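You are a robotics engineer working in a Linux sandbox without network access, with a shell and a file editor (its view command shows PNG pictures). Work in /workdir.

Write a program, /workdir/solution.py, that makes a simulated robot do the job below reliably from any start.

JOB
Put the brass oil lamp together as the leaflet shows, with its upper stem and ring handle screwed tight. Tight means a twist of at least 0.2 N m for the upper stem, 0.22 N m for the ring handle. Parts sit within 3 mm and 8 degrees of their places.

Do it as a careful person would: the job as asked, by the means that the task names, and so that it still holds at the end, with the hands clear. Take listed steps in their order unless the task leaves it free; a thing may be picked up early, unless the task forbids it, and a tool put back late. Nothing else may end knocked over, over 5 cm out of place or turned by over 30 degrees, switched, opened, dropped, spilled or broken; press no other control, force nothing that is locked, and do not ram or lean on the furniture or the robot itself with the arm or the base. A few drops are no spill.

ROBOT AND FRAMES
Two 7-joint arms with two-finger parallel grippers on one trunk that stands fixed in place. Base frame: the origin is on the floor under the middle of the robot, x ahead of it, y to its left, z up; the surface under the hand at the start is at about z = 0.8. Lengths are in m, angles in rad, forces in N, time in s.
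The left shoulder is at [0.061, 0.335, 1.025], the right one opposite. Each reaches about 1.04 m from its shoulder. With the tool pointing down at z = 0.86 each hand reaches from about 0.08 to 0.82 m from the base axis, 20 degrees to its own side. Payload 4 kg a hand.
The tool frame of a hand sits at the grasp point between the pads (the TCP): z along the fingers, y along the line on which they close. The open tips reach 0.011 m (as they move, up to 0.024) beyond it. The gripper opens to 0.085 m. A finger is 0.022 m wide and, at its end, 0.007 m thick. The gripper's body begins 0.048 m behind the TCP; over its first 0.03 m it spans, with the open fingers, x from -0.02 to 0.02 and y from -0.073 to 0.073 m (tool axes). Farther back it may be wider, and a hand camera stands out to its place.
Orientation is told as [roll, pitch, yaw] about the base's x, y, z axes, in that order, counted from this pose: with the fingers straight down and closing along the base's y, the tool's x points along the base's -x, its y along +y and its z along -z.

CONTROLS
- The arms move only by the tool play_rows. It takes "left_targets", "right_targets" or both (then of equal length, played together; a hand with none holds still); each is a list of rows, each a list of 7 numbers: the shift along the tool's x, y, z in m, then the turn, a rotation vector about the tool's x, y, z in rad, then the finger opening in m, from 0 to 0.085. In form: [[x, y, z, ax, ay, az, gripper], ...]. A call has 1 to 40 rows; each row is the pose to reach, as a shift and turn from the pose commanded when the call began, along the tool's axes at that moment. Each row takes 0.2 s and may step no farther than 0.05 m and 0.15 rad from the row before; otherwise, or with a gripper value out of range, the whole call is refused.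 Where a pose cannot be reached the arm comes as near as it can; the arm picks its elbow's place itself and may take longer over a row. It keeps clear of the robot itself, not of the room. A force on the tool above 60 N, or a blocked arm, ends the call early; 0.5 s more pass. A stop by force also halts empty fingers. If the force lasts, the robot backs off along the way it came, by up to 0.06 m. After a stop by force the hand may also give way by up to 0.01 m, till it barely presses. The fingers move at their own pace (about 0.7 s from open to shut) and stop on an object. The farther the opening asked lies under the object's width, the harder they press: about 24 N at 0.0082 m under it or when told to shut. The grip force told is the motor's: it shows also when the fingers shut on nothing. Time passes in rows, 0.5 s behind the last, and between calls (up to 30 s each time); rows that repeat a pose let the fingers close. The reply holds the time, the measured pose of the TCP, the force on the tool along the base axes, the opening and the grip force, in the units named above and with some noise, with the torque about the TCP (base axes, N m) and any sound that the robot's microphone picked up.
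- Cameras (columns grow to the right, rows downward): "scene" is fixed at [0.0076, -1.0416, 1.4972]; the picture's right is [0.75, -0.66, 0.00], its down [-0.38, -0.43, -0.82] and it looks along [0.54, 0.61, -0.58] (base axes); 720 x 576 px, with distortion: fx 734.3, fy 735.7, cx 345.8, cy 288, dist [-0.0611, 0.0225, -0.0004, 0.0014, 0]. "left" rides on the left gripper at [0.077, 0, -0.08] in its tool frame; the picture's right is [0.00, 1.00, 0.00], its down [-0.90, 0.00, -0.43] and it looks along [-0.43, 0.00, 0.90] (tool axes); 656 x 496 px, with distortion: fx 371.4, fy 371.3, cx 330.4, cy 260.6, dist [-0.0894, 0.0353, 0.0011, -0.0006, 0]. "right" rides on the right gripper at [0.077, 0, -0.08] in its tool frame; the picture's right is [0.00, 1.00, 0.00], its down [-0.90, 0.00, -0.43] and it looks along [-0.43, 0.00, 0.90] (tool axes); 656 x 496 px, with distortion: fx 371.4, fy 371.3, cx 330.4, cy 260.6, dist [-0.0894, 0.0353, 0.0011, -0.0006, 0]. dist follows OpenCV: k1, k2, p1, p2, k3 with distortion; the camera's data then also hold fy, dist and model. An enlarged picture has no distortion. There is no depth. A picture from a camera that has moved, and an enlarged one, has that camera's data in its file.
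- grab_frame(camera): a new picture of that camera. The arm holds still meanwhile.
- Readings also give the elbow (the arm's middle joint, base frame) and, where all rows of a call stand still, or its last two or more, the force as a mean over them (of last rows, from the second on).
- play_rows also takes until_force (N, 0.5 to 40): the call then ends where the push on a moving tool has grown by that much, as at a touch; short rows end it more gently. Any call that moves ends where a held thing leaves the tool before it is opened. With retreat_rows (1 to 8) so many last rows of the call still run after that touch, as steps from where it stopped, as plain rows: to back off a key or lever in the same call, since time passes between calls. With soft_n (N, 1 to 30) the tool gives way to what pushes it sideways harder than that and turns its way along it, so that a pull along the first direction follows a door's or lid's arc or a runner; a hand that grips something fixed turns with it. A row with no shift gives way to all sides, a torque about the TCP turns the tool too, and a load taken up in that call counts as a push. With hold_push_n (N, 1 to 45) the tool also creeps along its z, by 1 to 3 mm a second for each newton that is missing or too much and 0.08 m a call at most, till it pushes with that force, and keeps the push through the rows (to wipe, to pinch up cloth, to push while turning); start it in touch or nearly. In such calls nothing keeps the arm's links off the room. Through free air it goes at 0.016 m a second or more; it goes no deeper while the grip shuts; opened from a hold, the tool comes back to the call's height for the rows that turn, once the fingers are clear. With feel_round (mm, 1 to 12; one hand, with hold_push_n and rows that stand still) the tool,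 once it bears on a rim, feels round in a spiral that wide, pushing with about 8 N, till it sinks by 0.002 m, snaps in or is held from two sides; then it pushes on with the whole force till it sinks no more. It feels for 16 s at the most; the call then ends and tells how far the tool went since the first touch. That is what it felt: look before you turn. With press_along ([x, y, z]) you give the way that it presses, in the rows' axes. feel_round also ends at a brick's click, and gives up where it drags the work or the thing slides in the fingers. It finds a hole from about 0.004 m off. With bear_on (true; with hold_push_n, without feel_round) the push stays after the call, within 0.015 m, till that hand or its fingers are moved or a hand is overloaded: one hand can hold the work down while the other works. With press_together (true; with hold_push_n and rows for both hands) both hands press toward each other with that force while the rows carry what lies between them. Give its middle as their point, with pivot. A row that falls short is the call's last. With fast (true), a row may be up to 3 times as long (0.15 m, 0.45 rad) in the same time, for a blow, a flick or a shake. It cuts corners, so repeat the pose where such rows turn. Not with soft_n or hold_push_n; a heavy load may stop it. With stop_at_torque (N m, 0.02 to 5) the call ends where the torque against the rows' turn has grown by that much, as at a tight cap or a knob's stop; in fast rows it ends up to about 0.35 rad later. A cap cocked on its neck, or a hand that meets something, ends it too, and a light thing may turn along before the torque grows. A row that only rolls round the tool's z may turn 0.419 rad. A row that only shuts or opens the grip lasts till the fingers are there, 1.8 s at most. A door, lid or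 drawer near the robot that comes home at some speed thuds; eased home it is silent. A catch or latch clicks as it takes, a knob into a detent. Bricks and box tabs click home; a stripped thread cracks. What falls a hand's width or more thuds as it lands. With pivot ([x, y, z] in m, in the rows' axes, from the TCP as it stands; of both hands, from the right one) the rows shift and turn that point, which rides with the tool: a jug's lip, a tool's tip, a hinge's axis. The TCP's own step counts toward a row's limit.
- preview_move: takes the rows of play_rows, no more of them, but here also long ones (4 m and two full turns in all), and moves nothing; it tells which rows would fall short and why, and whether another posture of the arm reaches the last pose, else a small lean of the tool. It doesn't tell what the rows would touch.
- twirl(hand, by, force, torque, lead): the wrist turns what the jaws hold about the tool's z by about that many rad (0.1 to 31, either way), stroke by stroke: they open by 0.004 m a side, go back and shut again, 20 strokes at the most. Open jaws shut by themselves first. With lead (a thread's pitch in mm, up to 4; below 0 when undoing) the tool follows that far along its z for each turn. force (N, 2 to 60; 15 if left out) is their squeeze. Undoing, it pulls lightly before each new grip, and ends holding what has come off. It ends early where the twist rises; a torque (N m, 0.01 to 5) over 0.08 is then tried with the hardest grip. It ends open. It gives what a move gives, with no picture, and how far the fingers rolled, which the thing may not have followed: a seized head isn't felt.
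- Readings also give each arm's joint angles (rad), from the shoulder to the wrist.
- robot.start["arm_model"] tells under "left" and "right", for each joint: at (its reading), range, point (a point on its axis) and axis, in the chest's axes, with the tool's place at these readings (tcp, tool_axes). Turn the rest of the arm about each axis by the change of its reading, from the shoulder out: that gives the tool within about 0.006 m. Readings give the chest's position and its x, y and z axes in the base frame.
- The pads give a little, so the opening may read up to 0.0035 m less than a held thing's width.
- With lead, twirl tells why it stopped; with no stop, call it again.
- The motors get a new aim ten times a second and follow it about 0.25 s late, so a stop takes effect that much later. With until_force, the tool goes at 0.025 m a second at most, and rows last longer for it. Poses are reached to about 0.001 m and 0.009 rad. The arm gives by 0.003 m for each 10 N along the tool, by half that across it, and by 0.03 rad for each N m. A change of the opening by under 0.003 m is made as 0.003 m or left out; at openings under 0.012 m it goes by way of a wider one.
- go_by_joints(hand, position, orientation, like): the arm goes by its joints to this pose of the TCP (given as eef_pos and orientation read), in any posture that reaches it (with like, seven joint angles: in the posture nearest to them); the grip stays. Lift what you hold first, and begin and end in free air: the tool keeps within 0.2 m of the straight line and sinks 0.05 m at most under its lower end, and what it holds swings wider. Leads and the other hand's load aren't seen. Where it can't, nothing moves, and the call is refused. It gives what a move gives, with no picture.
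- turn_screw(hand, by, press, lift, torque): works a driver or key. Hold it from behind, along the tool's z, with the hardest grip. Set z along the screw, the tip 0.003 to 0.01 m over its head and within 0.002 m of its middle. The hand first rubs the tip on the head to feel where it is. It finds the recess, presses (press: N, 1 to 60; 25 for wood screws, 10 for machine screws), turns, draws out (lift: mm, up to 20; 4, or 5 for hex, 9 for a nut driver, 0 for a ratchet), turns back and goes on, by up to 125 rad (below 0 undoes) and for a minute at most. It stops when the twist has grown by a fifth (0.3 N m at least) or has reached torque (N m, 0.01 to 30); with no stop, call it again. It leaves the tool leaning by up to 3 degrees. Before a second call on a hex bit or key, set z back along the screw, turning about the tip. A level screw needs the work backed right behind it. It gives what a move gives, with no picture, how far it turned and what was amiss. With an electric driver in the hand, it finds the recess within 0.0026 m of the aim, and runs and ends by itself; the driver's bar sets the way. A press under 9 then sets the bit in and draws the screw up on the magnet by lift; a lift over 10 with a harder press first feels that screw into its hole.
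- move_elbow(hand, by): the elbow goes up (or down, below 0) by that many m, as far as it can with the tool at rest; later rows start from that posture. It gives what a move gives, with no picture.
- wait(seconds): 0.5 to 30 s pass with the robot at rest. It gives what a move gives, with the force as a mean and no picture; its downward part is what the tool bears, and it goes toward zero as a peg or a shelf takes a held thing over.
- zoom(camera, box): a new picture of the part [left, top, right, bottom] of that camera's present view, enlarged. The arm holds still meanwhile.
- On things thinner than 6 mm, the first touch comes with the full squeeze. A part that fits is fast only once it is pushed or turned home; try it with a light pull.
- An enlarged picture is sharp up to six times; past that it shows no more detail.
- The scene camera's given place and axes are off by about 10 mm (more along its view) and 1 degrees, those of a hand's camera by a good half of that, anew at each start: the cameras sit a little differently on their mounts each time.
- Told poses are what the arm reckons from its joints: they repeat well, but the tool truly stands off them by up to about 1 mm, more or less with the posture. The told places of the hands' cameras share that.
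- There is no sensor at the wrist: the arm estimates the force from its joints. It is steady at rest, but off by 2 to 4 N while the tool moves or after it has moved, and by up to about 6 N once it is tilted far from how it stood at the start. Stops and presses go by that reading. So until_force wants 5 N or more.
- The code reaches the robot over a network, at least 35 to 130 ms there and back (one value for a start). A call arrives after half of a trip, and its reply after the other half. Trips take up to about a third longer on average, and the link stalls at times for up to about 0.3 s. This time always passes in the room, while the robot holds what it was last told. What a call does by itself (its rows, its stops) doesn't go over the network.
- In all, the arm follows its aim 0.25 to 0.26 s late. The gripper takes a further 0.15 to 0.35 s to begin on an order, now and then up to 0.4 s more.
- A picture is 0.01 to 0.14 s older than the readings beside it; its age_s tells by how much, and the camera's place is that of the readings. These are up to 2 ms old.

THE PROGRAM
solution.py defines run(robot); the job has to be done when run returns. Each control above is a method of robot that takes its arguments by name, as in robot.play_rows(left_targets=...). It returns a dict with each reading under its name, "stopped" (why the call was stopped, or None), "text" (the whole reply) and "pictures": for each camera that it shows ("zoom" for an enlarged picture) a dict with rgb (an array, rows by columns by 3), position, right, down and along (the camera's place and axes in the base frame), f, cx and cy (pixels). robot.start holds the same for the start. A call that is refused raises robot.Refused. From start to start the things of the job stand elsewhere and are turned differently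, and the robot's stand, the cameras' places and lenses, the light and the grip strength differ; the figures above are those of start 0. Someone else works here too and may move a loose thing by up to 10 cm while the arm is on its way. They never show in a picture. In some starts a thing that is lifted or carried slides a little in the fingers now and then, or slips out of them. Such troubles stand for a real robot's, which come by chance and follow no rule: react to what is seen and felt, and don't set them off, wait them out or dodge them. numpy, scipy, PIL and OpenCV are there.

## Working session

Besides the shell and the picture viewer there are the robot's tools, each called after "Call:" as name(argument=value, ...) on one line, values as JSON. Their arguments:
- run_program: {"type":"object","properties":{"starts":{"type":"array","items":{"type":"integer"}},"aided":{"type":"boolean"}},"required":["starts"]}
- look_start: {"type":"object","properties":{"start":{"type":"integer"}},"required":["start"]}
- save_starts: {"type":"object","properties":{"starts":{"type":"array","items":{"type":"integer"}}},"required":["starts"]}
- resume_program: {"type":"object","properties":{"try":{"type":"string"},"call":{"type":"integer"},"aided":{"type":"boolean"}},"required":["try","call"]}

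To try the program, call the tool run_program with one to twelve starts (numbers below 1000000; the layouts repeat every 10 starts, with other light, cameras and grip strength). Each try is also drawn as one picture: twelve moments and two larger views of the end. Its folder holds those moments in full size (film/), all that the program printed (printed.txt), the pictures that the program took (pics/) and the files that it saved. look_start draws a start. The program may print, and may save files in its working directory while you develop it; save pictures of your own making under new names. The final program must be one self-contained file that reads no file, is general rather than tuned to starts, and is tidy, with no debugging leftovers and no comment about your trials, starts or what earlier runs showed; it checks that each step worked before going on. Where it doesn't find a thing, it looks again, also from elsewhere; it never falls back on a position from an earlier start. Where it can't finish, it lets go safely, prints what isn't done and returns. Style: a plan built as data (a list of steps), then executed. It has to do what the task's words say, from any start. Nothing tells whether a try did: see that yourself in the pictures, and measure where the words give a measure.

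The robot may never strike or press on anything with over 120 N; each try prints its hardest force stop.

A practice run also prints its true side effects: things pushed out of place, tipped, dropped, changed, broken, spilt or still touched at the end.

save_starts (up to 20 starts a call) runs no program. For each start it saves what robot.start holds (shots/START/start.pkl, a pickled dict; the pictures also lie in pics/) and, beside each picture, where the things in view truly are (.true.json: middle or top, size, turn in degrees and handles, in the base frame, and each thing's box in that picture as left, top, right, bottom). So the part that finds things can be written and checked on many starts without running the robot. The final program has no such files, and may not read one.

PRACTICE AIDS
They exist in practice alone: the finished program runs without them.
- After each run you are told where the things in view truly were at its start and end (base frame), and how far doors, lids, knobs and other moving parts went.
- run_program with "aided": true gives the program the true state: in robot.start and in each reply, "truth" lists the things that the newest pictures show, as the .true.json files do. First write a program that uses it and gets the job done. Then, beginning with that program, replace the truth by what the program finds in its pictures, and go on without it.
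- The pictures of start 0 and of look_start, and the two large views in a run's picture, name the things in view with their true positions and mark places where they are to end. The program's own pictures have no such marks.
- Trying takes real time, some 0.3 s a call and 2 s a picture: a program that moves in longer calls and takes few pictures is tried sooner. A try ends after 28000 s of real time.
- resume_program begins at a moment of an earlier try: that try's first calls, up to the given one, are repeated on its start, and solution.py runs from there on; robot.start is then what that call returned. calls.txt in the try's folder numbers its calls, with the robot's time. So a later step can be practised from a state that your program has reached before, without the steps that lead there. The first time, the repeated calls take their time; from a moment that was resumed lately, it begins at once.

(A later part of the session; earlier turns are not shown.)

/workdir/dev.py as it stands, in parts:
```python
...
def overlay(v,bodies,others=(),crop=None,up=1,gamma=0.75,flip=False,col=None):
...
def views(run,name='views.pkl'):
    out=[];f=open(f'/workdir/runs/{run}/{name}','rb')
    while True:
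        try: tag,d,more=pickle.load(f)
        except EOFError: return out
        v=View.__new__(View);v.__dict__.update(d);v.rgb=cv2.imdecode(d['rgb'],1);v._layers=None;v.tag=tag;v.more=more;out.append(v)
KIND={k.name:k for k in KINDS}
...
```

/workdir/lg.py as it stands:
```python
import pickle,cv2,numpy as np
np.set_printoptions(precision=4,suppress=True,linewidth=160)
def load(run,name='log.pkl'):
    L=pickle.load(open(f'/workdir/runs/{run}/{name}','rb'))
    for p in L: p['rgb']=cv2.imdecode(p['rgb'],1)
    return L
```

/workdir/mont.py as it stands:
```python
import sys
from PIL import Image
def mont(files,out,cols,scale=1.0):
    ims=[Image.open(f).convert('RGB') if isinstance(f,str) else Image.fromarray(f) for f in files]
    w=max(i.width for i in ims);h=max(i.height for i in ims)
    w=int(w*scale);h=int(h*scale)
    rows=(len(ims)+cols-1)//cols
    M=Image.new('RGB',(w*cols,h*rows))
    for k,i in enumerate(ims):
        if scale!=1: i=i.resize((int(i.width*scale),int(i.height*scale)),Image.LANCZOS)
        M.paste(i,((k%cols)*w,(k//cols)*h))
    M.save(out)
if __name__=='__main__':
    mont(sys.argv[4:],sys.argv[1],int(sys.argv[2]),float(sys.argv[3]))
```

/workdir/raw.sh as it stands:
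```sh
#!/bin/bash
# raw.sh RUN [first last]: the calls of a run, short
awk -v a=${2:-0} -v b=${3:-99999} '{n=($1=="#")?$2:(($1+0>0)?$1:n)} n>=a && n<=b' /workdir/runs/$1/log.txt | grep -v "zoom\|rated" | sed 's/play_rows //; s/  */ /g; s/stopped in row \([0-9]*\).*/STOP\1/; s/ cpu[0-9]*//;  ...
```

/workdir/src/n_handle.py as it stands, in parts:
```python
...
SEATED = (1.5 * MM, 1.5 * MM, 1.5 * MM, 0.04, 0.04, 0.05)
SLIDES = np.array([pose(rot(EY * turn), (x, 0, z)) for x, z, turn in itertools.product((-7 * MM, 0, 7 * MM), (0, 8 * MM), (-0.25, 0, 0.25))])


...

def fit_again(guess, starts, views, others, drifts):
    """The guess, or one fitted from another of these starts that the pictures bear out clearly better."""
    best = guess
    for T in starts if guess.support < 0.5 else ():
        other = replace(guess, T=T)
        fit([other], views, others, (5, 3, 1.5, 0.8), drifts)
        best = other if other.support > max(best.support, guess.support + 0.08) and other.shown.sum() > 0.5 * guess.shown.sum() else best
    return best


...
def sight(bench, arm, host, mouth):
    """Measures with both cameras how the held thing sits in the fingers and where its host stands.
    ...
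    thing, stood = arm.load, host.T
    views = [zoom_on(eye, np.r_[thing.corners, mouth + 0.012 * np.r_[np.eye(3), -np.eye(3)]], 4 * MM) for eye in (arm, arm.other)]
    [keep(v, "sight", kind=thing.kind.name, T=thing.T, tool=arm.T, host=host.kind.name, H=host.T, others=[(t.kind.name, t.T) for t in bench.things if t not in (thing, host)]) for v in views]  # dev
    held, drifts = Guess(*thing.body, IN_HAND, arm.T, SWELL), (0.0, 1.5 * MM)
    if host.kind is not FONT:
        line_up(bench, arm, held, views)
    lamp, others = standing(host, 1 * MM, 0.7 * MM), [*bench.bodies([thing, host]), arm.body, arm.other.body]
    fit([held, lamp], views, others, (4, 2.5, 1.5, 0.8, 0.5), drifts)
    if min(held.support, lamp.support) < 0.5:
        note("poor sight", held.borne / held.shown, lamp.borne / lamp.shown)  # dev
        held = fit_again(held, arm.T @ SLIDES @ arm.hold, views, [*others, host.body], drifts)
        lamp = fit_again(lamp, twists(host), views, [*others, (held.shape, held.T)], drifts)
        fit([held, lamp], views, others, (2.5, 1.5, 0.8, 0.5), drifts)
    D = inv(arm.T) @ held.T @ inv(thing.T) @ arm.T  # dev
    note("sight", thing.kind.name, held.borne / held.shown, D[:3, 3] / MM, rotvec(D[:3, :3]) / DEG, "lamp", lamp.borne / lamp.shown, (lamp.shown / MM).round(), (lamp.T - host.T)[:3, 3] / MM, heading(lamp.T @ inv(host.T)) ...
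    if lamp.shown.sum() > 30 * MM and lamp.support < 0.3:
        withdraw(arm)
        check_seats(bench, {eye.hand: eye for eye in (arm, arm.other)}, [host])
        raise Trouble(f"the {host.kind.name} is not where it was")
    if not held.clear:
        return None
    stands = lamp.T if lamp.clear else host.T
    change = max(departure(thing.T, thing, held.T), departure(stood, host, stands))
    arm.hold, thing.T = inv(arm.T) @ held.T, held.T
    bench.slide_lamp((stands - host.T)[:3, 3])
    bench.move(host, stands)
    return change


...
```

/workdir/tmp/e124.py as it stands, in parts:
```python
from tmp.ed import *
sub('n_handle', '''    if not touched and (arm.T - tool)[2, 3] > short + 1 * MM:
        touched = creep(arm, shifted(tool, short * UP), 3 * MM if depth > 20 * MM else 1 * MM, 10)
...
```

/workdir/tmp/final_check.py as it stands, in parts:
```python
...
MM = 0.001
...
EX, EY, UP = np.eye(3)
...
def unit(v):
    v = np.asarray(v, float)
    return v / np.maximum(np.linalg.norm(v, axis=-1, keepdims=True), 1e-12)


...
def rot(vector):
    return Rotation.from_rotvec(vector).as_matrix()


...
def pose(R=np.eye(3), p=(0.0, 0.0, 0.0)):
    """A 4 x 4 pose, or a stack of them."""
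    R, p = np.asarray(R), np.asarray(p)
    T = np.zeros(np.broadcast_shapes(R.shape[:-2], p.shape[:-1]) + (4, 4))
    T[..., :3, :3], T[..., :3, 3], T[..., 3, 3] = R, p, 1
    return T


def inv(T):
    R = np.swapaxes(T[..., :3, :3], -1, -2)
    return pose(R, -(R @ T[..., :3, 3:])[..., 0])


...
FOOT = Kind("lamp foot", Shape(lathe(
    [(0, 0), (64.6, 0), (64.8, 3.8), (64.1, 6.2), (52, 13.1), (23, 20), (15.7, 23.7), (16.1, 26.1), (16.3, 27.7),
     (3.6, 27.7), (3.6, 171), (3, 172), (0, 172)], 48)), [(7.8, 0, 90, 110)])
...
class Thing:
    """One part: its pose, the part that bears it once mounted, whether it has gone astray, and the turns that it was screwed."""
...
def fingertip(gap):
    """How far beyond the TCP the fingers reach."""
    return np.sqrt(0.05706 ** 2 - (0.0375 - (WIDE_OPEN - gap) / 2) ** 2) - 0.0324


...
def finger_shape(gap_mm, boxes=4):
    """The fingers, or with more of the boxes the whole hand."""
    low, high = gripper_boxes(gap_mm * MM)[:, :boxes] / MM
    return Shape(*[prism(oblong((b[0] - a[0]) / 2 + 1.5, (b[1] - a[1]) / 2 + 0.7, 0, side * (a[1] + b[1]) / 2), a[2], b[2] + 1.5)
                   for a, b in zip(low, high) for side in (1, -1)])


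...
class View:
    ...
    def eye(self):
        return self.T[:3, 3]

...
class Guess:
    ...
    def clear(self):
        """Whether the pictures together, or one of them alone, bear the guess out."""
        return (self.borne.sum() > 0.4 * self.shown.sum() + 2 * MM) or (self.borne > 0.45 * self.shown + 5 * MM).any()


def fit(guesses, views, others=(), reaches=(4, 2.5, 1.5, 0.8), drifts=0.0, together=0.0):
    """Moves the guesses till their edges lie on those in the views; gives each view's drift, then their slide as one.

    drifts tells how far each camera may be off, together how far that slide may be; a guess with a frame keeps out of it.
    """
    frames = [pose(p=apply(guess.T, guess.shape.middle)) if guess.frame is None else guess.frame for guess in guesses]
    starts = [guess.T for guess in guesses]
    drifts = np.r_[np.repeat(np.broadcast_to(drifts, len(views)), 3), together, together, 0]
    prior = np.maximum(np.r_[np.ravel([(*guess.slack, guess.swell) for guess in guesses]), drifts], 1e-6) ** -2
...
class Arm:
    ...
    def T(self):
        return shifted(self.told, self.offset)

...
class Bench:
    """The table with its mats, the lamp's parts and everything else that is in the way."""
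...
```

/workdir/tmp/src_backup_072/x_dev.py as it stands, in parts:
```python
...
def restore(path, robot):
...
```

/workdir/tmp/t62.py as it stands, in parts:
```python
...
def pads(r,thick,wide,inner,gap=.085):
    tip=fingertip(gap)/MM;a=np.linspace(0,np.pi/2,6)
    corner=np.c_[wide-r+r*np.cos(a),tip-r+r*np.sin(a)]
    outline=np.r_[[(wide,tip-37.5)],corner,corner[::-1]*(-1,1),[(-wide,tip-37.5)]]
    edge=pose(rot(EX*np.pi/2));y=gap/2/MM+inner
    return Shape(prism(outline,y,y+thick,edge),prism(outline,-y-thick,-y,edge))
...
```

View /workdir/tmp/o1.png

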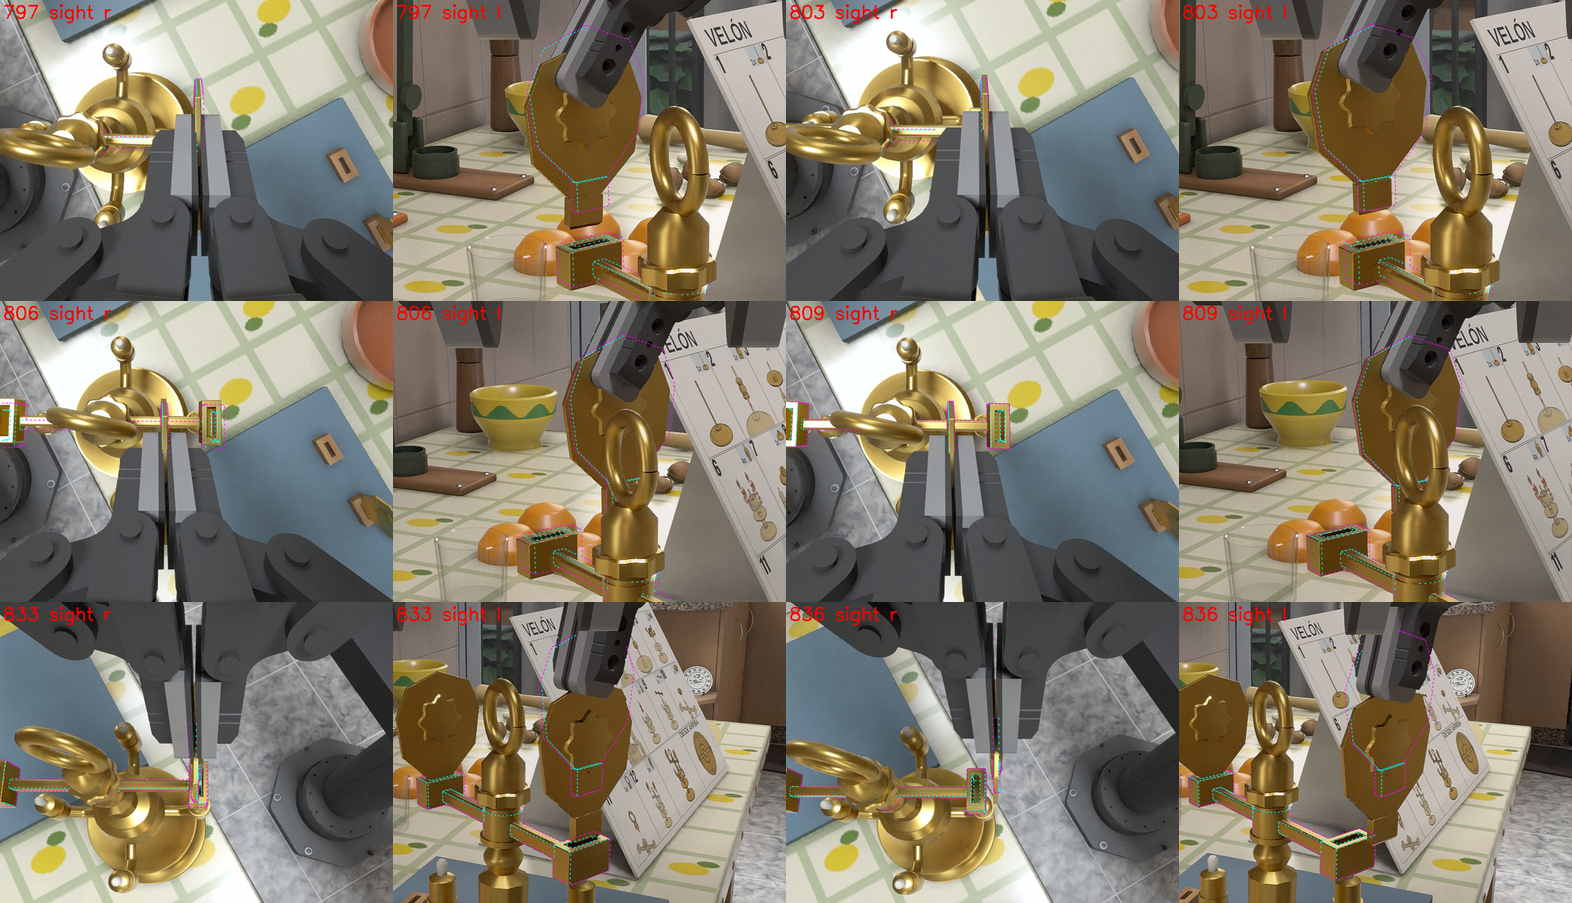

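View /workdir/tmp/o.png

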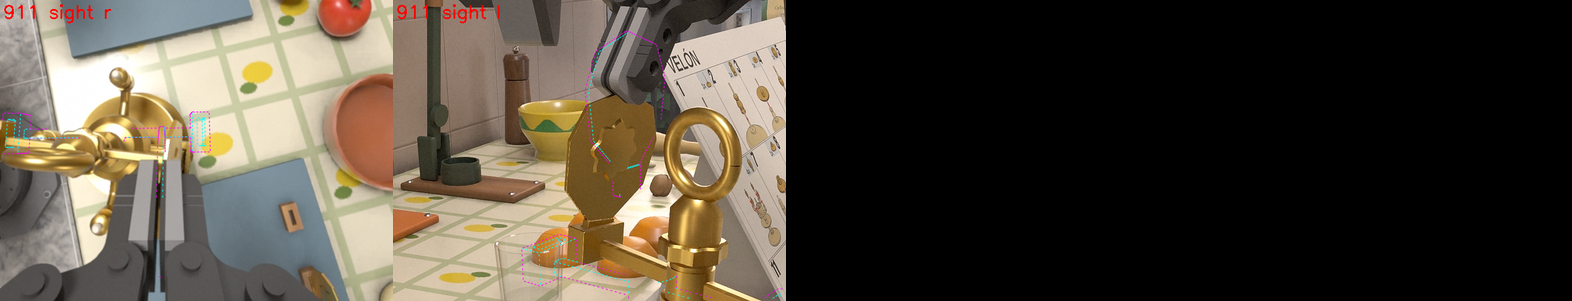

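```bash
cd /workdir && cat > tmp/e125.py <<'E'
from tmp.ed import *
sub('e_fit', '''        return (self.borne.sum() > 0.4 * self.shown.sum() + 2 * MM) or (self.borne > 0.45 * self.shown + 5 * MM).any()
''', '''        return (self.borne.sum() > 0.4 * self.shown.sum() + 2 * MM) or (self.borne > 0.45 * self.shown + 5 * MM).any()

    @property
    def refuted(self):
        """Whether a picture that would show much of the shape speaks against the guess."""
        return (self.borne < 0.33 * self.shown - 6 * MM).any()

    @property
    def doubtful(self):
        return self.support < 0.5 or self.refuted
''')
sub('n_handle', '''SLIDES = np.array([pose(rot(EY * turn), (x, 0, z)) for x, z, turn in itertools.product((-7 * MM, 0, 7 * MM), (0, 8 * MM), (-0.25, 0, 0.25))])
''', '')
sub('n_handle', '''def fit_again(guess, starts, views, others, drifts):
''', '''def slides(arm):
    """Poses to which the held thing may have sunk and swung between the pads."""
    down, tip = unit(0.2 * UP - arm.T[2, :3] * (1, 0, 1)), fingertip(arm.gap) * UP
    return [arm.T @ pose(rot(EY * turn), tip) @ pose(p=MM * (sunk * down + aside * np.cross(EY, down)) - tip) @ arm.hold
            for sunk, aside, turn in itertools.product((0, 8, 16, 24), (0, -7, 7), (0, -0.25, 0.25))]


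def fit_again(guess, starts, views, others, drifts):
''')
sub('n_handle', '''    for T in starts if guess.support < 0.5 else ():''', '''    for T in starts if guess.doubtful else ():''')
sub('n_handle', '''    if min(held.support, lamp.support) < 0.5:
''', '''    if held.doubtful or lamp.support < 0.5:
''')
sub('n_handle', '''arm.T @ SLIDES @ arm.hold''', '''slides(arm)''')
sub('n_handle', '''    if not held.clear:
        return None
''', '''    if held.refuted or not held.clear:
        return None
''')
E
python3 -m tmp.e125; cat > tmp/t91.py <<'E'
"""offline sight: RUN:CALL ..."""
from dev import *
import dev
class A: pass
def go(run,call,V):
    vs=[v for v in V if v.tag=='sight' and v.more['call']==call];m=vs[0].more
    b=Bench();thing=Thing(KIND[m['kind']],m['T']);host=Thing(KIND[m['host']],m['H'])
    st=restore(sorted(f for f in glob.glob(f'runs/{run}/state_*') if int(f.split('state_')[1][:4])<call)[-1],None)[0]
    b.__dict__.update(st.__dict__)
    rest=[Thing(KIND[n],T) for n,T in m['others']]
    foot=host if host.kind is FOOT else next(t for t in rest if t.kind is FOOT)
    on=[t for t in rest if np.linalg.norm((t.middle-foot.middle)[:2])<0.07]
    for t in on+[host]:
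        if t is not foot: t.host=foot
    b.things=[thing,host,*rest];b.done={i:t for i,t in enumerate(on+[host])}
    arms=[A(),A()]
    for a,v,o in zip(arms,vs,arms[::-1]):
        a.T,a.gap,a.other,a.hand,a.v,a.load,a.stance=v.tool,v.gap,o,v.hand,v,None,None
        a.body=finger_shape(round(a.gap/MM),None),a.T
    a=arms[0];a.load=thing;a.hold=inv(a.T)@thing.T
    dev.zoom_on=lambda eye,*k:eye.v;dev.check_seats=lambda *a:None
    t=time.time()
    try: r=dev.sight(b,a,host,None if 0 else np.zeros(3))
    except Trouble as e: r=str(e)
    print(run,call,'->',r,'%.1fs'%(time.time()-t))
    return [overlay(v,[thing.body,host.body]) for v in vs]
ims=[]
for arg in sys.argv[1:]:
    run,calls=arg.split(':');V=views(run)
    for c in calls.split(','): ims+=go(run,int(c),V)
ims=[cv2.resize(i,(400,302)) for i in ims];ims+=[ims[0]*0]*(-len(ims)%4)
cv2.imwrite('tmp/o.png',np.vstack([np.hstack(ims[i:i+4]) for i in range(0,len(ims),4)])[...,::-1])
E
python3 -m tmp.t91 072_start114:833,836 071_start107:911 071_start108:529 071_start103:1712 072_start117:801 | cut -c1-200
```

```text
line up [-0.3182 -0.4164  0.    ] [ 0.2801  0.5997 -0.2141] (0.71 0.80 0.91 0.59 0.62 0.73)
poor sight [0.5074 0.1704] [0.6913 0.7555]
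sight lamp shade [0.5293 0.839 ] [-6.1436 -0.0503 21.5825] [-0.6154 -0.4351 -0.2157] lamp [0.7042 0.7835] [340. 341.] [0.1602 1.4578 0.8451] 0.01
072_start114 833 -> 0.02267728458275457 3.2s
line up [-0.3109 -1.6011 -0.    ] [0.4263 0.7103 0.0738] (0.71 0.76 0.88 0.53 0.68 0.73)
poor sight [0.6237 0.1507] [0.7195 0.7538]
sight lamp shade [0.6932 0.8445] [-6.6076  0.1002 22.8734] [-1.6641  1.7616  0.6493] lamp [0.7211 0.7789] [363. 357.] [ 0.1326  1.3631 -0.3747] 0.01
072_start114 836 -> 0.024561523711254484 2.9s
line up [-0.619  -0.9543 -0.    ] [0.5891 0.1998 0.4206] (0.17 0.10 0.39 0.28 0.15 0.21)
poor sight [0.4505 0.2114] [0.1802 0.1984]
sight lamp shade [0.4523 0.1863] [ 0.4652 -0.0537 -1.6997] [ 0.0275 -5.1352  0.6928] lamp [0.1933 0.1773] [399. 245.] [-0.91   -0.8628 -0.1247] 0.12
071_start107 911 -> the shade bar is not where it was 4.9s
line up [ 0.0077 -0.9677 -0.    ] [-0.5129  0.2647 -1.0126] (0.64 0.98 0.00 0.75 0.87 0.55)
poor sight [0.4467 0.1926] [0.6349 0.7292]
sight fluted collar [0.4724 0.195 ] [ 2.1831 -0.1044  1.6571] [0.1989 6.0891 0.217 ] lamp [0.6444 0.7302] [119.  67.] [ 0.3736  0.0447 -0.2568] 0.00
071_start108 529 -> None 3.8s
poor sight [0.2963    nan] [0.1362 0.2421]
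sight wick holder [0.5099    nan] [ 5.8806 -0.188   1.3769] [  0.134  -18.3002   0.0403] lamp [0.3181 0.1918] [271. 275.] [ 0.9459 -0.8404  0.5984] 7.24
071_start103 1712 -> the oil font is not where it was 3.6s
line up [-0.9153  0.0827 -0.    ] [ 1.3071  0.3088 -1.0354] (0.68 0.00 0.00 0.00 0.78 0.00)
poor sight [0.4153 0.5127] [0.2639 0.8182]
sight ring handle [0.4245 0.5294] [-1.3813  0.1984  3.0548] [0.5448 3.8702 1.5426] lamp [0.2293 0.8058] [ 7. 32.] [-0.0411  0.1255 -0.3615] -0.00
072_start117 801 -> 0.00603412006331455 3.3s
```

View /workdir/tmp/o.png

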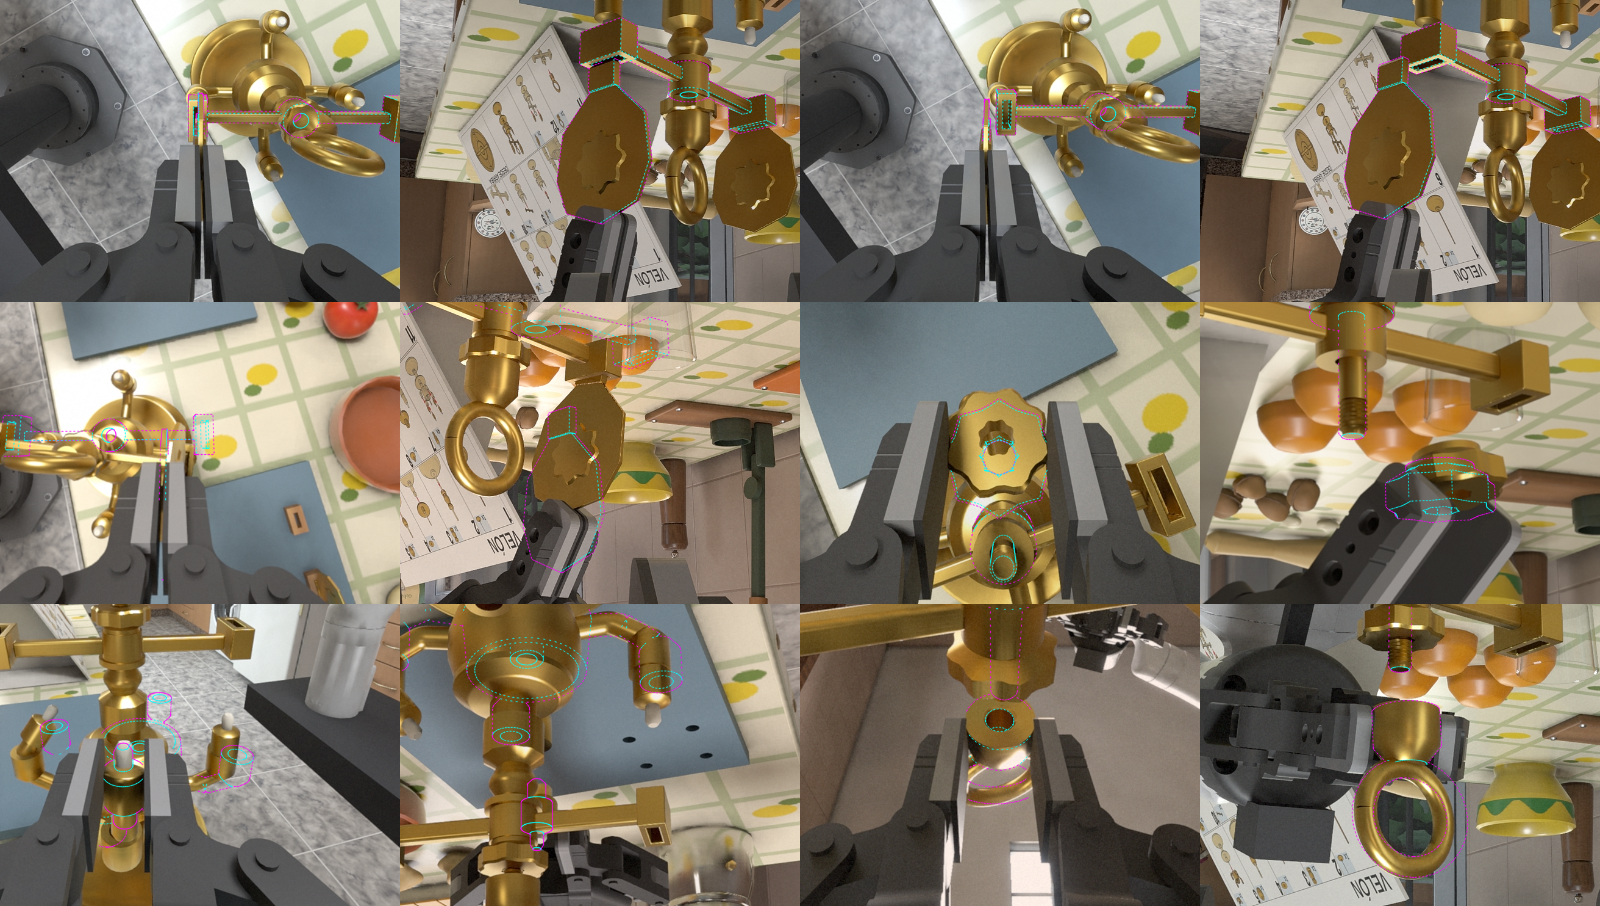

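```bash
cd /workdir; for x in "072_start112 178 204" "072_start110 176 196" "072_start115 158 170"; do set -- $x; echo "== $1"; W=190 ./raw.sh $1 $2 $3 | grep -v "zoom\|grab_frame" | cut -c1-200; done
```

```text
== 072_start112
178 t280 go_by_joints r {'position': [0.71, -0.24, 0.984]} -> [ 710.1 -240.1 984.5] F [ 1.1 -0.5 -0.6] M [-0.1 0.29 -0.03] gap 85.1/0 
# 179 plan lamp foot 24 1 right 0.24 w8/m7.9 | tilt 35 az 50 camz 0.58 open 26 c 0.07 | tilt 35 az 60 camz 0.57 open 26 c 0.13
180 t284 r n1 [g25.8] -> [ 709.8 -239.9 984.4] F [ 1.1 -0.3 -0.1] M [-0.24 0.21 -0.1 ] gap 25.6/0 
181 t286 r n7 [ 107.53 -149.08 66.38 2.13 20.08 -4.34 25.8 ] -> [689.8 -50. 948.3] F [ 1.3 -0.1 1.1] M [-0.01 0.38 -0.03] gap 25.6/0 
182 t287 r n1 [-0.2 0.23 1.44 0.19 0.33 0.06 25.8 ] -> [690.3 -48.8 946.1] F [1.2 0.7 1.8] M [-0.25 0.44 0.05] gap 25.6/0 
# 183 pick lamp foot right [0.88] [395.] [ 0.44 -1.52 0.04] -0.00
184 t288 r n1 [-0.63 1.94 -1.62 -0.27 -0.3 -0.17 25.8 ] -> [690.2 -51.1 947. ] F [1.8 0.5 1.8] M [-0.24 0.49 0.19] gap 25.6/0 
185 t290 r n10 [ 0.18 0.44 45.18 0.12 -0.19 0.15 25.8 ] {'until_force': 12} -> [707.7 -31.2 910.3] F [ 1. -0.6 1.1] M [0.2 0.17 0.17] gap 25.6/0 
186 t292 r n1 [g0.] -> [707.7 -31.3 910.3] F [ 1.3 -0.4 1.4] M [0.18 0.21 0.15] gap 7.9/22 
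# 186 gripped 7.90 7.80 21.6
187 t293 r n5 [ 19.9 -0.03 -28.66 0. 0. 0. 0. ] -> [708.1 -31. 941.6] F [ 0.4 0.7 -10.6] M [-0.13 0.35 -0.13] gap 7.9/22 
# 187 glide 0.00
188 t299 r n28 [-50.79 -81.77 -80.99 5.64 0.49 -8.46 0. ] -> [593.1 -45.6 993.5] F [ 5.2 -1.1 2.3] M [ 0.51 -0.11 0.13] gap 9.2/22 
# 188 SETBACK stand the lamp foot the right arm fell short
# 188 CHECKPOINT trouble
# 188 spot [592.05 -40. 800.26] [599.83 -39.35 884.13] (-0.00 0.50)
# 188 glide 0.00
189 t301 r n5 [-9.5 -3.89 9.82 1.35 -1.39 0.65 0. ] -> [589.6 -44.3 989. ] F [ 2.4 -1.7 14.7] M [ 0.38 -0.32 0.19] gap 10.4/21 
190 t302 r n40 [-46.42 -0.19 62.92 0.27 -0.57 0.02 0. ] {'until_force': 7} -> [592.5 -43.2 992. ] F [ 2.3 3. -0.9] M [ 0.08 0.08 -0.01] gap 7.6/21 STOP5
191 t304 r n1 [g27.2] -> [592. -42.7 992.1] F [ 2.5 -1.7 0. ] M [0.21 0.43 0.35] gap 26.8/0 
192 t306 r n4 [ 0.95 0.75 -44.98 0. 0. 0. 27.2 ] -> [ 578.4 -67.5 1022.2] F [ 1.3 -1.9 -0.6] M [0.31 0.33 0.21] gap 26.8/0 
# 194 slid [-0.38 -0.44 0. ]
# 194 check lamp foot [0.1 0.11] [625. 361.] [-0.39 -0.45 0.16] [0. 0. 0.]
195 t308 r n1 [g85.] -> [ 578.4 -67.2 1021.9] F [ 1.4 -1.7 -0.5] M [0.28 0.36 0.21] gap 85.1/0 
196 t312 go_by_joints r {'position': [0.518, -0.04, 1.041]} -> [ 518.1 -39.7 1041.4] F [0. 0.2 1.2] M [ 0.02 0.01 -0.1 ] gap 85.1/0 
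198 t317 go_by_joints r {'position': [0.565, -0.094, 1.013]} -> [ 565.5 -93.1 1012.5] F [ 3. -0.5 -1.5] M [0.03 0.51 0.06] gap 85.1/0 
199 t323 go_by_joints r {'position': [0.62, -0.108, 1.041]} -> [ 620.1 -108.2 1040.9] F [ 2.6 -2.3 -1.4] M [ 0.5 0.45 -0.17] gap 85.1/0 
201 t325 go_by_joints r {'position': [0.573, -0.089, 1.035]} -> [ 573.2 -89.4 1035.1] F [ 3.4 -1.2 -0.7] M [0.3 0.53 0.36] gap 85.1/0 
202 t327 r n6 [ 60.47 38.4 -22.13 21.19 -4.81 23.07 85. ] -> [ 544.2 -153.4 1007.1] F [ 2.3 -1.4 1.1] M [0.13 0.26 0.32] gap 85.1/0 
# 203 slid [ 0.23 -0.28 0. ]
# 203 check lamp foot [0.09 0.12 0.14] [649. 652. 638.] [ 0.23 -0.29 -0.25] [0. 0. -0.]
# 203 SETBACK stand the lamp foot not in its seat: lamp foot
# 203 CHECKPOINT trouble
204 t333 go_by_joints r {'position': [0.52, -0.42, 1.13]} -> [ 520. -420. 1130.6] F [-0.9 -0.5 1.7] M [ 0.14 -0.09 0.02] gap 85.1/0 
== 072_start110
176 t286 r n1 [ 0.56 0.51 -1.03 -0.11 -0.2 0.03 25.8 ] -> [630.8 -85.1 947.4] F [-0.6 -1.3 0.7] M [0.05 0.13 0.13] gap 26.0/0 
# 177 pick lamp foot right [0.86] [394.] [-0.64 -0.46 0.02] 0.00
178 t288 r n1 [-1.21 -0.47 0.15 0.01 0.32 0.02 25.8 ] -> [629.4 -85.2 946.4] F [ 0.1 -1.6 1.3] M [0.19 0.06 0.26] gap 26.0/0 
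179 t290 r n9 [ 0.01 0.67 44.88 -0.17 -0.2 0.03 25.8 ] {'until_force': 12} -> [647.2 -66.2 909. ] F [-0.4 -1.8 1.5] M [ 0. -0.09 0.22] gap 26.0/0 
180 t292 r n1 [g0.] -> [646.6 -65.7 909.2] F [-1.6 -1.3 2. ] M [0.17 0.12 0.32] gap 8.1/24 
# 180 gripped 8.10 7.80 23.9
181 t294 r n5 [ 20.28 -0.06 -29.2 0. 0. 0. 0. ] -> [647.1 -66.3 944.9] F [ -1.3 -0.9 -10.7] M [-0.07 0.1 0.05] gap 8.1/24 
# 181 glide 0.00
182 t298 r n15 [-16.29 -6.81 -54.74 5.9 0.11 -8.44 0. ] -> [616.3 -93.8 991.8] F [3.4 1.8 0.6] M [ 0.36 -0.38 0.24] gap 8.1/24 
183 t299 r n40 [-49. -3.01 61.24 0.69 -1.16 0.63 0. ] {'until_force': 7} -> [617.2 -93.2 990.8] F [ 0.1 0.3 -11.2] M [ 0.01 -0.14 0.07] gap 7.3/24 STOP4
184 t301 r n1 [g25.8] -> [616.8 -93.8 989.9] F [ 0.7 -1. 0.4] M [-0.02 0.19 0.17] gap 26.0/0 
185 t303 r n4 [ 0.86 0.62 -44.99 0. 0. 0. 25.8 ] -> [ 603.4 -116.7 1027.4] F [-1.1 -2.1 0.4] M [ 0.29 -0.05 0.17] gap 26.0/0 
# 187 slid [ 0.46 -0.11 0. ]
# 187 check lamp foot [0.17 0.16] [573. 360.] [ 0.47 -0.11 0.04] [0. 0. 0.]
188 t305 r n1 [g85.] -> [ 603.7 -116.4 1026.7] F [-1.2 -2.1 0. ] M [ 0.32 -0.07 0.17] gap 84.8/0 
189 t308 go_by_joints r {'position': [0.542, -0.09, 1.041]} -> [ 542.2 -89.7 1040.3] F [-1.1 -1.5 2.6] M [0.29 0.02 0.1 ] gap 84.8/0 
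191 t315 go_by_joints r {'position': [0.566, -0.146, 1.011]} -> [ 565.8 -146.1 1010.4] F [-0.5 -2.1 0.4] M [ 0.35 -0.03 0.26] gap 84.8/0 
192 t321 go_by_joints r {'position': [0.616, -0.164, 1.041]} -> [ 616. -164.5 1041.2] F [ 1.1 -0.8 -1.1] M [0.03 0.21 0.14] gap 84.8/0 
194 t325 r n16 [-67.55 57.19 31.5 -11.93 35.29 -91.09 85. ] -> [ 558.7 -89.6 1047.7] F [ 0.6 -2.9 1.5] M [0.5 0.21 0.08] gap 84.8/0 
# 195 slid [1.42 0.98 0. ]
# 195 check lamp foot [0.18 0.22 0.15] [651. 653. 502.] [1.46 1.01 0.05] [ 0. 0. 0.]
# 195 SETBACK stand the lamp foot not in its seat: lamp foot
# 195 CHECKPOINT trouble
196 t328 go_by_joints r {'position': [0.558, -0.252, 1.078]} -> [ 557.8 -251.5 1077.8] F [-1.1 -0.8 2.3] M [ 0.05 -0.01 0.22] gap 84.8/0 
== 072_start115
158 t254 go_by_joints r {'position': [0.475, -0.118, 1.153]} -> [ 475.3 -117.7 1153.2] F [-0.6 0.3 -1.2] M [ 0.09 -0.12 -0.16] gap 85.1/0 
159 t255 l n1 [g25.8] -> [ 399.2 450.1 1159.6] F [1. 0. 1.7] M [ 0. 0.19 -0.08] gap 25.5/0 
160 t259 l n17 [114.8 344.04 287.45 -27.27 9.49 47.4 25.8 ] -> [624.5 106.1 947.9] F [-1.7 1.2 0.2] M [-0.07 -0.13 0.1 ] gap 25.5/0 
161 t260 l n1 [ 0.63 -1.79 0.55 0.11 -0.22 -0.27 25.8 ] -> [626.5 105.8 946.9] F [-2. 0.4 0.1] M [-0.06 -0.18 0.18] gap 25.5/0 
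# 162 pick lamp foot left [0.77] [400.] [-0.67 -0.16 -0.05] -0.00
163 t261 l n1 [-0.17 0.31 -1.19 -0.01 0.07 0.06 25.8 ] -> [626.3 107.4 947.9] F [-1.6 -0.4 0.5] M [ 0.08 -0.17 0.22] gap 25.5/0 
164 t264 l n10 [ 0.46 1.14 45.44 -0.07 0.07 0.15 25.8 ] {'until_force': 12} -> [640.2 84.5 911.1] F [-2.2 -0.3 2.3] M [ 0.14 -0.2 0.3 ] gap 25.5/0 
165 t265 l n1 [g0.] -> [640.5 85.1 911.9] F [-2.8 -0.2 2.6] M [ 0.06 -0.18 0.17] gap 8.0/23 
# 165 gripped 8.00 7.80 22.7
166 t268 l n5 [ 19.56 0.06 -27.92 0. 0. 0. 0. ] -> [640.9 84.3 946.1] F [ -1.7 0. -13.4] M [ 0.13 -0.29 0.11] gap 8.0/23 
# 166 glide 0.00
167 t272 l n21 [-29.8 54.25 -62.5 -11.76 0.2 17.03 0. ] -> [567.6 102.5 992.5] F [ 5.2 -0.5 6.2] M [ 0.05 -0.53 0.2 ] gap 9.1/23 
# 167 SETBACK stand the lamp foot the left arm fell short
# 167 CHECKPOINT trouble
# 167 spot [563.25 100. 800.73] [572.8 95.36 882.86] (0.00 0.45)
# 167 glide 0.00
168 t274 l n5 [-11.28 4.92 6.44 -1.52 -0.83 -0.99 0. ] -> [563.5 105.6 985.7] F [ 5.4 -2. 13.6] M [ 0.02 -0.54 0.16] gap 10.1/23 
169 t276 l n39 [-45.2 1.95 61.31 -0.5 -0.41 -0.03 0. ] {'until_force': 7} -> [554.8 106.3 962.3] F [-2.7 -0.9 1. ] M [ 0.19 -0.26 0.37] gap 0.0/19 STOP4
# 169 SETBACK stand the lamp foot the lamp foot slipped out of the fingers
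# 169 CHECKPOINT trouble
170 t278 l n1 [g27.1] -> [554.7 106.6 961.2] F [-2.6 -0.8 1.2] M [ 0.23 -0.22 0.35] gap 26.9/0 
```

```bash
cd /workdir && W=190 ./raw.sh 071_start109 595 664 | grep -v "zoom\|grab_frame" | cut -c1-180 | tail -42; diff -r tmp/src_backup_070 tmp/src_backup_072 | grep '^[<>]' | grep -v "# dev" | cut -c1-190 | head -90
```

```text
618 t1054 l n1 [g85.] -> [ 471.7 282.8 1152.6] F [ 0. 2.6 -2.5] M [-0.6 -0.17 -0.05] gap 85.2/0 
619 t1060 go_by_joints l {'position': [0.52, 0.42, 1.13]} -> [ 520.6 419.8 1130.4] F [-0.4 1. -2.5] M [-0.17 -0.3 0.12] gap 85.2/0 
621 t1063 go_by_joints l {'position': [0.69, 0.4, 1.13]} -> [ 690.1 400. 1130.4] F [ 0.1 0. -1.5] M [-0.09 -0.1 0.09] gap 85.2/0 
623 t1067 go_by_joints l {'position': [0.7, 0.22, 1.13]} -> [ 700. 219.8 1130.2] F [-0.2 2.6 -2.8] M [-0.34 -0.18 -0.03] gap 85.2/0 
625 t1069 l n7 [-77.68 188.51 -45.67 -12.14 -2.92 21.85 85. ] -> [ 609.3 31.4 1131.3] F [-1.8 0.8 -3.4] M [-0.2 -0.34 0. ] gap 85.2/0 
627 t1074 go_by_joints l {'position': [0.5, 0.02, 1.13]} -> [ 499.7 20. 1130.6] F [-1. 0.7 -2.3] M [ 0.06 -0.32 0.03] gap 85.2/0 
629 t1076 go_by_joints l {'position': [0.55, 0.2, 1.13]} -> [ 549.7 200.9 1130.2] F [-1.9 -1. -4.3] M [ 0.16 -0.52 0.04] gap 85.2/0 
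631 t1078 l n7 [ 38.57 -27.53 -16.87 -23.26 19.97 25.79 85. ] -> [ 528.9 236.6 1156.4] F [ 0.6 -0.7 -3. ] M [ 0.31 -0.18 0.31] gap 85.2/0 
632 t1080 l n8 [-76.14 -35.63 -34.75 -27.58 11.66 38.42 85. ] -> [ 449. 200.4 1130. ] F [ 0.4 -0.1 -1.3] M [ 0.04 -0.11 0.39] gap 85.2/0 
634 t1084 go_by_joints l {'position': [0.5, 0.258, 1.122]} -> [ 499.5 257.5 1122. ] F [-0.3 -1.8 -2.4] M [ 0.19 -0.14 0.41] gap 85.2/0 
635 t1087 go_by_joints l {'position': [0.526, 0.281, 1.1]} -> [ 526.6 281. 1100.6] F [-1.6 0.3 -2.9] M [-0.08 -0.44 0.09] gap 85.2/0 
636 t1089 l n7 [ 17.76 -41.99 -16.12 -22.92 15.18 27.84 85. ] -> [ 559.6 300.4 1129.2] F [ 0.5 3.6 -1.1] M [-0.48 -0.14 -0.06] gap 85.2/0 
# 637 brassiness ring handle 0.66
# 637 brassiness lamp shade 0.77
# 637 brassiness lamp shade 0.76
# 637 sites 2 (fluted collar)
638 t1099 go_by_joints l {'position': [0.472, 0.283, 1.153]} -> [ 471.1 283.3 1152.9] F [ 1.5 2. -3.1] M [-0.64 -0.05 -0.23] gap 85.2/0 
639 t1104 go_by_joints r {'position': [0.532, -0.324, 0.977]} -> [ 532.2 -324.3 976.9] F [-0.7 2.1 -3.2] M [-0.21 -0.3 -0.09] gap 85.2/0 
641 t1106 r n8 [ 57.76 -0.43 -215.44 0.01 -0.07 0.05 85. ] -> [ 532.1 -324. 1200.3] F [-0.3 0.4 -1.6] M [ 0.12 -0.15 0.01] gap 85.2/0 
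642 t1110 go_by_joints r {'position': [0.756, -0.508, 1.046]} -> [ 755.7 -507.9 1047.1] F [-0.9 -0.3 -3.1] M [ 0.04 -0.15 -0.04] gap 85.2/0 
644 t1111 r n3 [-23.95 -9.76 -60.75 -0.05 0.03 -0.01 85. ] -> [ 716.6 -498.4 1097.7] F [-1.1 -0.4 -3.3] M [ 0.09 -0.32 0.04] gap 85.2/0 
645 t1114 r n11 [ -94.25 -165.29 -58.62 -13.59 -13.19 -66.67 85. ] -> [ 609.7 -332.4 1131.1] F [ 0.3 0.1 -3.2] M [ 0.12 0. -0.19] gap 85.2/0 
646 t1117 r n12 [ 21.84 -108.96 -114.35 -21.5 -23.09 -66.58 85. ] -> [ 502.3 -238.1 1200.9] F [-1.5 -1.4 -3.4] M [ 0.1 -0.51 -0.05] gap 85.2/0 
647 t1120 r n10 [203.76 0.91 170.07 -0.08 0.01 0.12 85. ] -> [ 502.4 -236.8 934.6] F [-0.9 1.3 -0.2] M [ 0.01 -0.21 -0.24] gap 85.2/0 
649 t1123 go_by_joints r {'position': [0.725, -0.295, 0.997]} -> [ 725.2 -295.4 996.9] F [-2.1 1.1 -1.4] M [-0.2 -0.34 -0.14] gap 85.2/0 
651 t1126 go_by_joints r {'position': [0.589, -0.25, 0.97]} -> [ 588.6 -249.7 970.5] F [ 1.5 0. -0.5] M [-0.04 0.24 -0.27] gap 85.2/0 
# 652 plan fluted collar 8 1 right 1.42 w29 | tilt 35 az -102 camz 0.57 open 47 c 0.41 | tilt 65 az 105 camz 0.91 open 47 c 0.55
653 t1129 r n1 [g47.] -> [ 588.5 -249.6 970.6] F [ 1.4 0.1 -0.3] M [-0.06 0.2 -0.27] gap 47.3/0 
654 t1138 go_by_joints r {'position': [0.596, -0.292, 0.907]} -> [ 596. -291.2 907.7] F [-2. -0.5 -0.3] M [ 0.17 -0.14 -0.02] gap 47.3/0 
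655 t1139 r n2 [-22.25 -4.42 33.2 -0.03 -0.11 0.23 47. ] -> [ 596. -292. 867.] F [ 0. 0.7 -0.6] M [ 0.01 0.13 -0.18] gap 47.3/0 
656 t1140 r n1 [ 0.06 -0.02 -0.18 0.06 -0.05 -0.24 47. ] -> [ 595.8 -291.7 867.3] F [-0.3 0.6 -0.7] M [ 0. 0.07 -0.15] gap 47.3/0 
# 657 pick fluted collar right [0.77] [179.] [-0.27 0.07 0.01] 0.59
658 t1142 r n1 [ 0.01 0.31 0.19 0.45 0.12 -0.71 47. ] -> [ 596.4 -292.8 866.5] F [-1.4 0. -1.2] M [-0.08 0.03 -0.12] gap 47.3/0 
659 t1144 r n9 [-0.44 1.03 43.98 0.02 0.02 0.09 47. ] {'until_force': 12} -> [ 590.4 -318. 830.4] F [-0.3 1.3 0.4] M [-0.04 0.03 -0.14] gap 47.3/0 
660 t1146 r n1 [g0.] -> [ 590.1 -317.5 830.5] F [-0.2 1.2 0. ] M [-0.06 0.07 -0.16] gap 28.1/36 
# 660 gripped 28.10 29.00 35.8
661 t1148 r n5 [ 19.85 3.62 -28.54 0. 0. 0. 0. ] -> [ 590.2 -317.3 866. ] F [-1.7 -1. -1.4] M [ 0.04 -0.02 0.03] gap 28.1/36 
662 t1150 r n5 [ 76.04 13.86 -109.32 0.02 0.04 0.01 0. ] -> [ 593.8 -317.4 960.7] F [-1.1 0.9 0. ] M [-0.06 0.04 -0.08] gap 0.0/29 STOP4
# 662 SETBACK mount the fluted collar the fluted collar slipped out of the fingers
# 662 CHECKPOINT trouble
663 t1151 r n1 [g85.] -> [ 594. -317.4 960.9] F [-0.8 0.6 -0.3] M [-0.06 0.07 -0.1 ] gap 84.8/0 
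664 t1152 r n2 [ 22.72 4.11 -32.66 0.04 -0.01 0.09 85. ] -> [ 593.9 -317.2 1001.1] F [ 0. 1.3 -0.5] M [-0.21 0.11 -0.31] gap 84.8/0 
< RING = Kind("ring handle", Shape(*ring_lofts()), [(22, 90, 3, 11), (22, 0, 2, 10), (6.4, 90, 46, 53)], turns=2,
> RING = Kind("ring handle", Shape(*ring_lofts()), [(22, 90, 3, 11), (22, 0, 4, 11.5), (6.4, 90, 46, 53)], turns=2,
<                 cost = 2.5 * (1 - touch) + 10 * abs(across) + 0.25 * min(abs(pitch - 44) * DEG, 1.5)
>                 cost = 2.5 * (1 - touch) + ramp(margins.max(), 5.5 * MM, 3 * MM) + 10 * abs(across) + 0.25 * min(abs(pitch - 44) * DEG, 1.5)
< def shows(bench, arm, point, radius):
<     """Whether a hand's camera has the ball about a point in its picture, clear of the fingers and of tall things."""
<     camera = arm.T @ CAMERA
> def shows(bench, arm, camera, point, radius):
>     """Whether a hand's camera at this pose has the ball about a point in its picture, clear of the fingers and of tall things."""
>     def adds_to(site, arm, tool):
>         camera = tool @ CAMERA
>         return (shows(bench, arm, camera, site.centre, min(0.5 * site.radius, 0.04))
>                 and novelty(site, unit(camera[:3, 3] - site.centre)) > 22 * DEG)
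> 
<             look_from(bench, arm, vantages(
<                 bench, arm, seed.centre, 0.04, (0.33, 0.38, 0.28) if len(own) > 2 else (0.26, 0.32, 0.38),
<                 lambda towards: 2 * np.abs(towards[:, 2] - 0.72) + 4 * ramp(novelty(seed, towards), 65 * DEG, 15 * DEG)))
>             postures = vantages(bench, arm, seed.centre, 0.04, (0.33, 0.38, 0.28) if len(own) > 2 else (0.26, 0.32, 0.38),
>                                 lambda towards: 2 * np.abs(towards[:, 2] - 0.72) + 4 * ramp(novelty(seed, towards), 65 * DEG, 15 * DEG))
>             look_from(bench, arm, (q for q in postures if adds_to(seed, arm, arm.chain.forward(q[None])[0][0])))
<                 towards = unit((arm.T @ CAMERA)[:3, 3] - site.centre)
<                 if shows(bench, arm, site.centre, min(0.5 * site.radius, 0.04)) and novelty(site, towards) > 22 * DEG:
>                 if adds_to(site, arm, arm.T):
<     others = [*bench.bodies([arm.load, *parts]), arm.body]
>     others = [*bench.bodies([arm.load, *parts]), arm.body, arm.other.body]
<     lamp, others = standing(host, 1 * MM, 0.7 * MM), [*bench.bodies([thing, host]), arm.body]
>     lamp, others = standing(host, 1 * MM, 0.7 * MM), [*bench.bodies([thing, host]), arm.body, arm.other.body]
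>         withdraw(arm)
> SINKING = 26 * MM  # how far a part may slide down in the fingers and still be held
> 
> 
> 
> 
> def come_down(bench, arm, stance):
>     """Carries a part to the lamp, the last of the way straight down and by touch, since it may have sunk in the fingers."""
>     higher = shifted(stance.above, SINKING * UP)
>     path = arm.chain.follow(stance.q_above, between(stance.above, higher, 0.015))
>     reached = path is not None and np.isfinite(arm.chain.strain(path)).all()
>     start = replace(stance, above=higher, q_above=path[-1]) if reached else stance
>     carry(bench, arm, start)
>     arm.stance = start
>     creep(arm, stance.above, 5 * MM, 7)
<     """Takes aim with the part that is held over its seat and slides it in; where it meets the rim, it aims a little aside."""
>     """Takes aim with the part that is held over its seat and slides it in; where it meets the rim, it aims a little aside.
> 
>     The hand moves sideways only after a first look has shown that the part hangs clear.
>     """
<     for _ in range(8):
>     for look in range(9):
<         arm.line(showing_pose(bench, arm, mouth))
>         if look:
>             arm.line(showing_pose(bench, arm, mouth))
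<         if change < 2.5 * MM:
>         if look and change < 2.5 * MM:
>     withdraw(arm)
<     carry(bench, arm, stance)
>     come_down(bench, arm, stance)
<     return transfer and '%s %.2f w%.0f | %s | %s' % (transfer.arm.hand, transfer.cost, transfer.width * 1000, one(transfer.pick), one(transfer.place))
>     def margin():
>         best = -9
>         for w, _, low, high in transfer.thing.kind.grips:
>             if abs(w * MM - transfer.width) < 1e-6:
>                 x, _, z = apply(inv(transfer.hold), np.outer(np.linspace(low, high, 5) * MM, UP)).T
>                 best = max(best, np.median(on_pad(x, z - fingertip(w * MM))) / MM)
>         return best
>     return transfer and '%s %.2f w%.0f/m%.1f | %s | %s' % (transfer.arm.hand, transfer.cost, transfer.width * 1000, margin(), one(transfer.pick), one(transfer.place))
```

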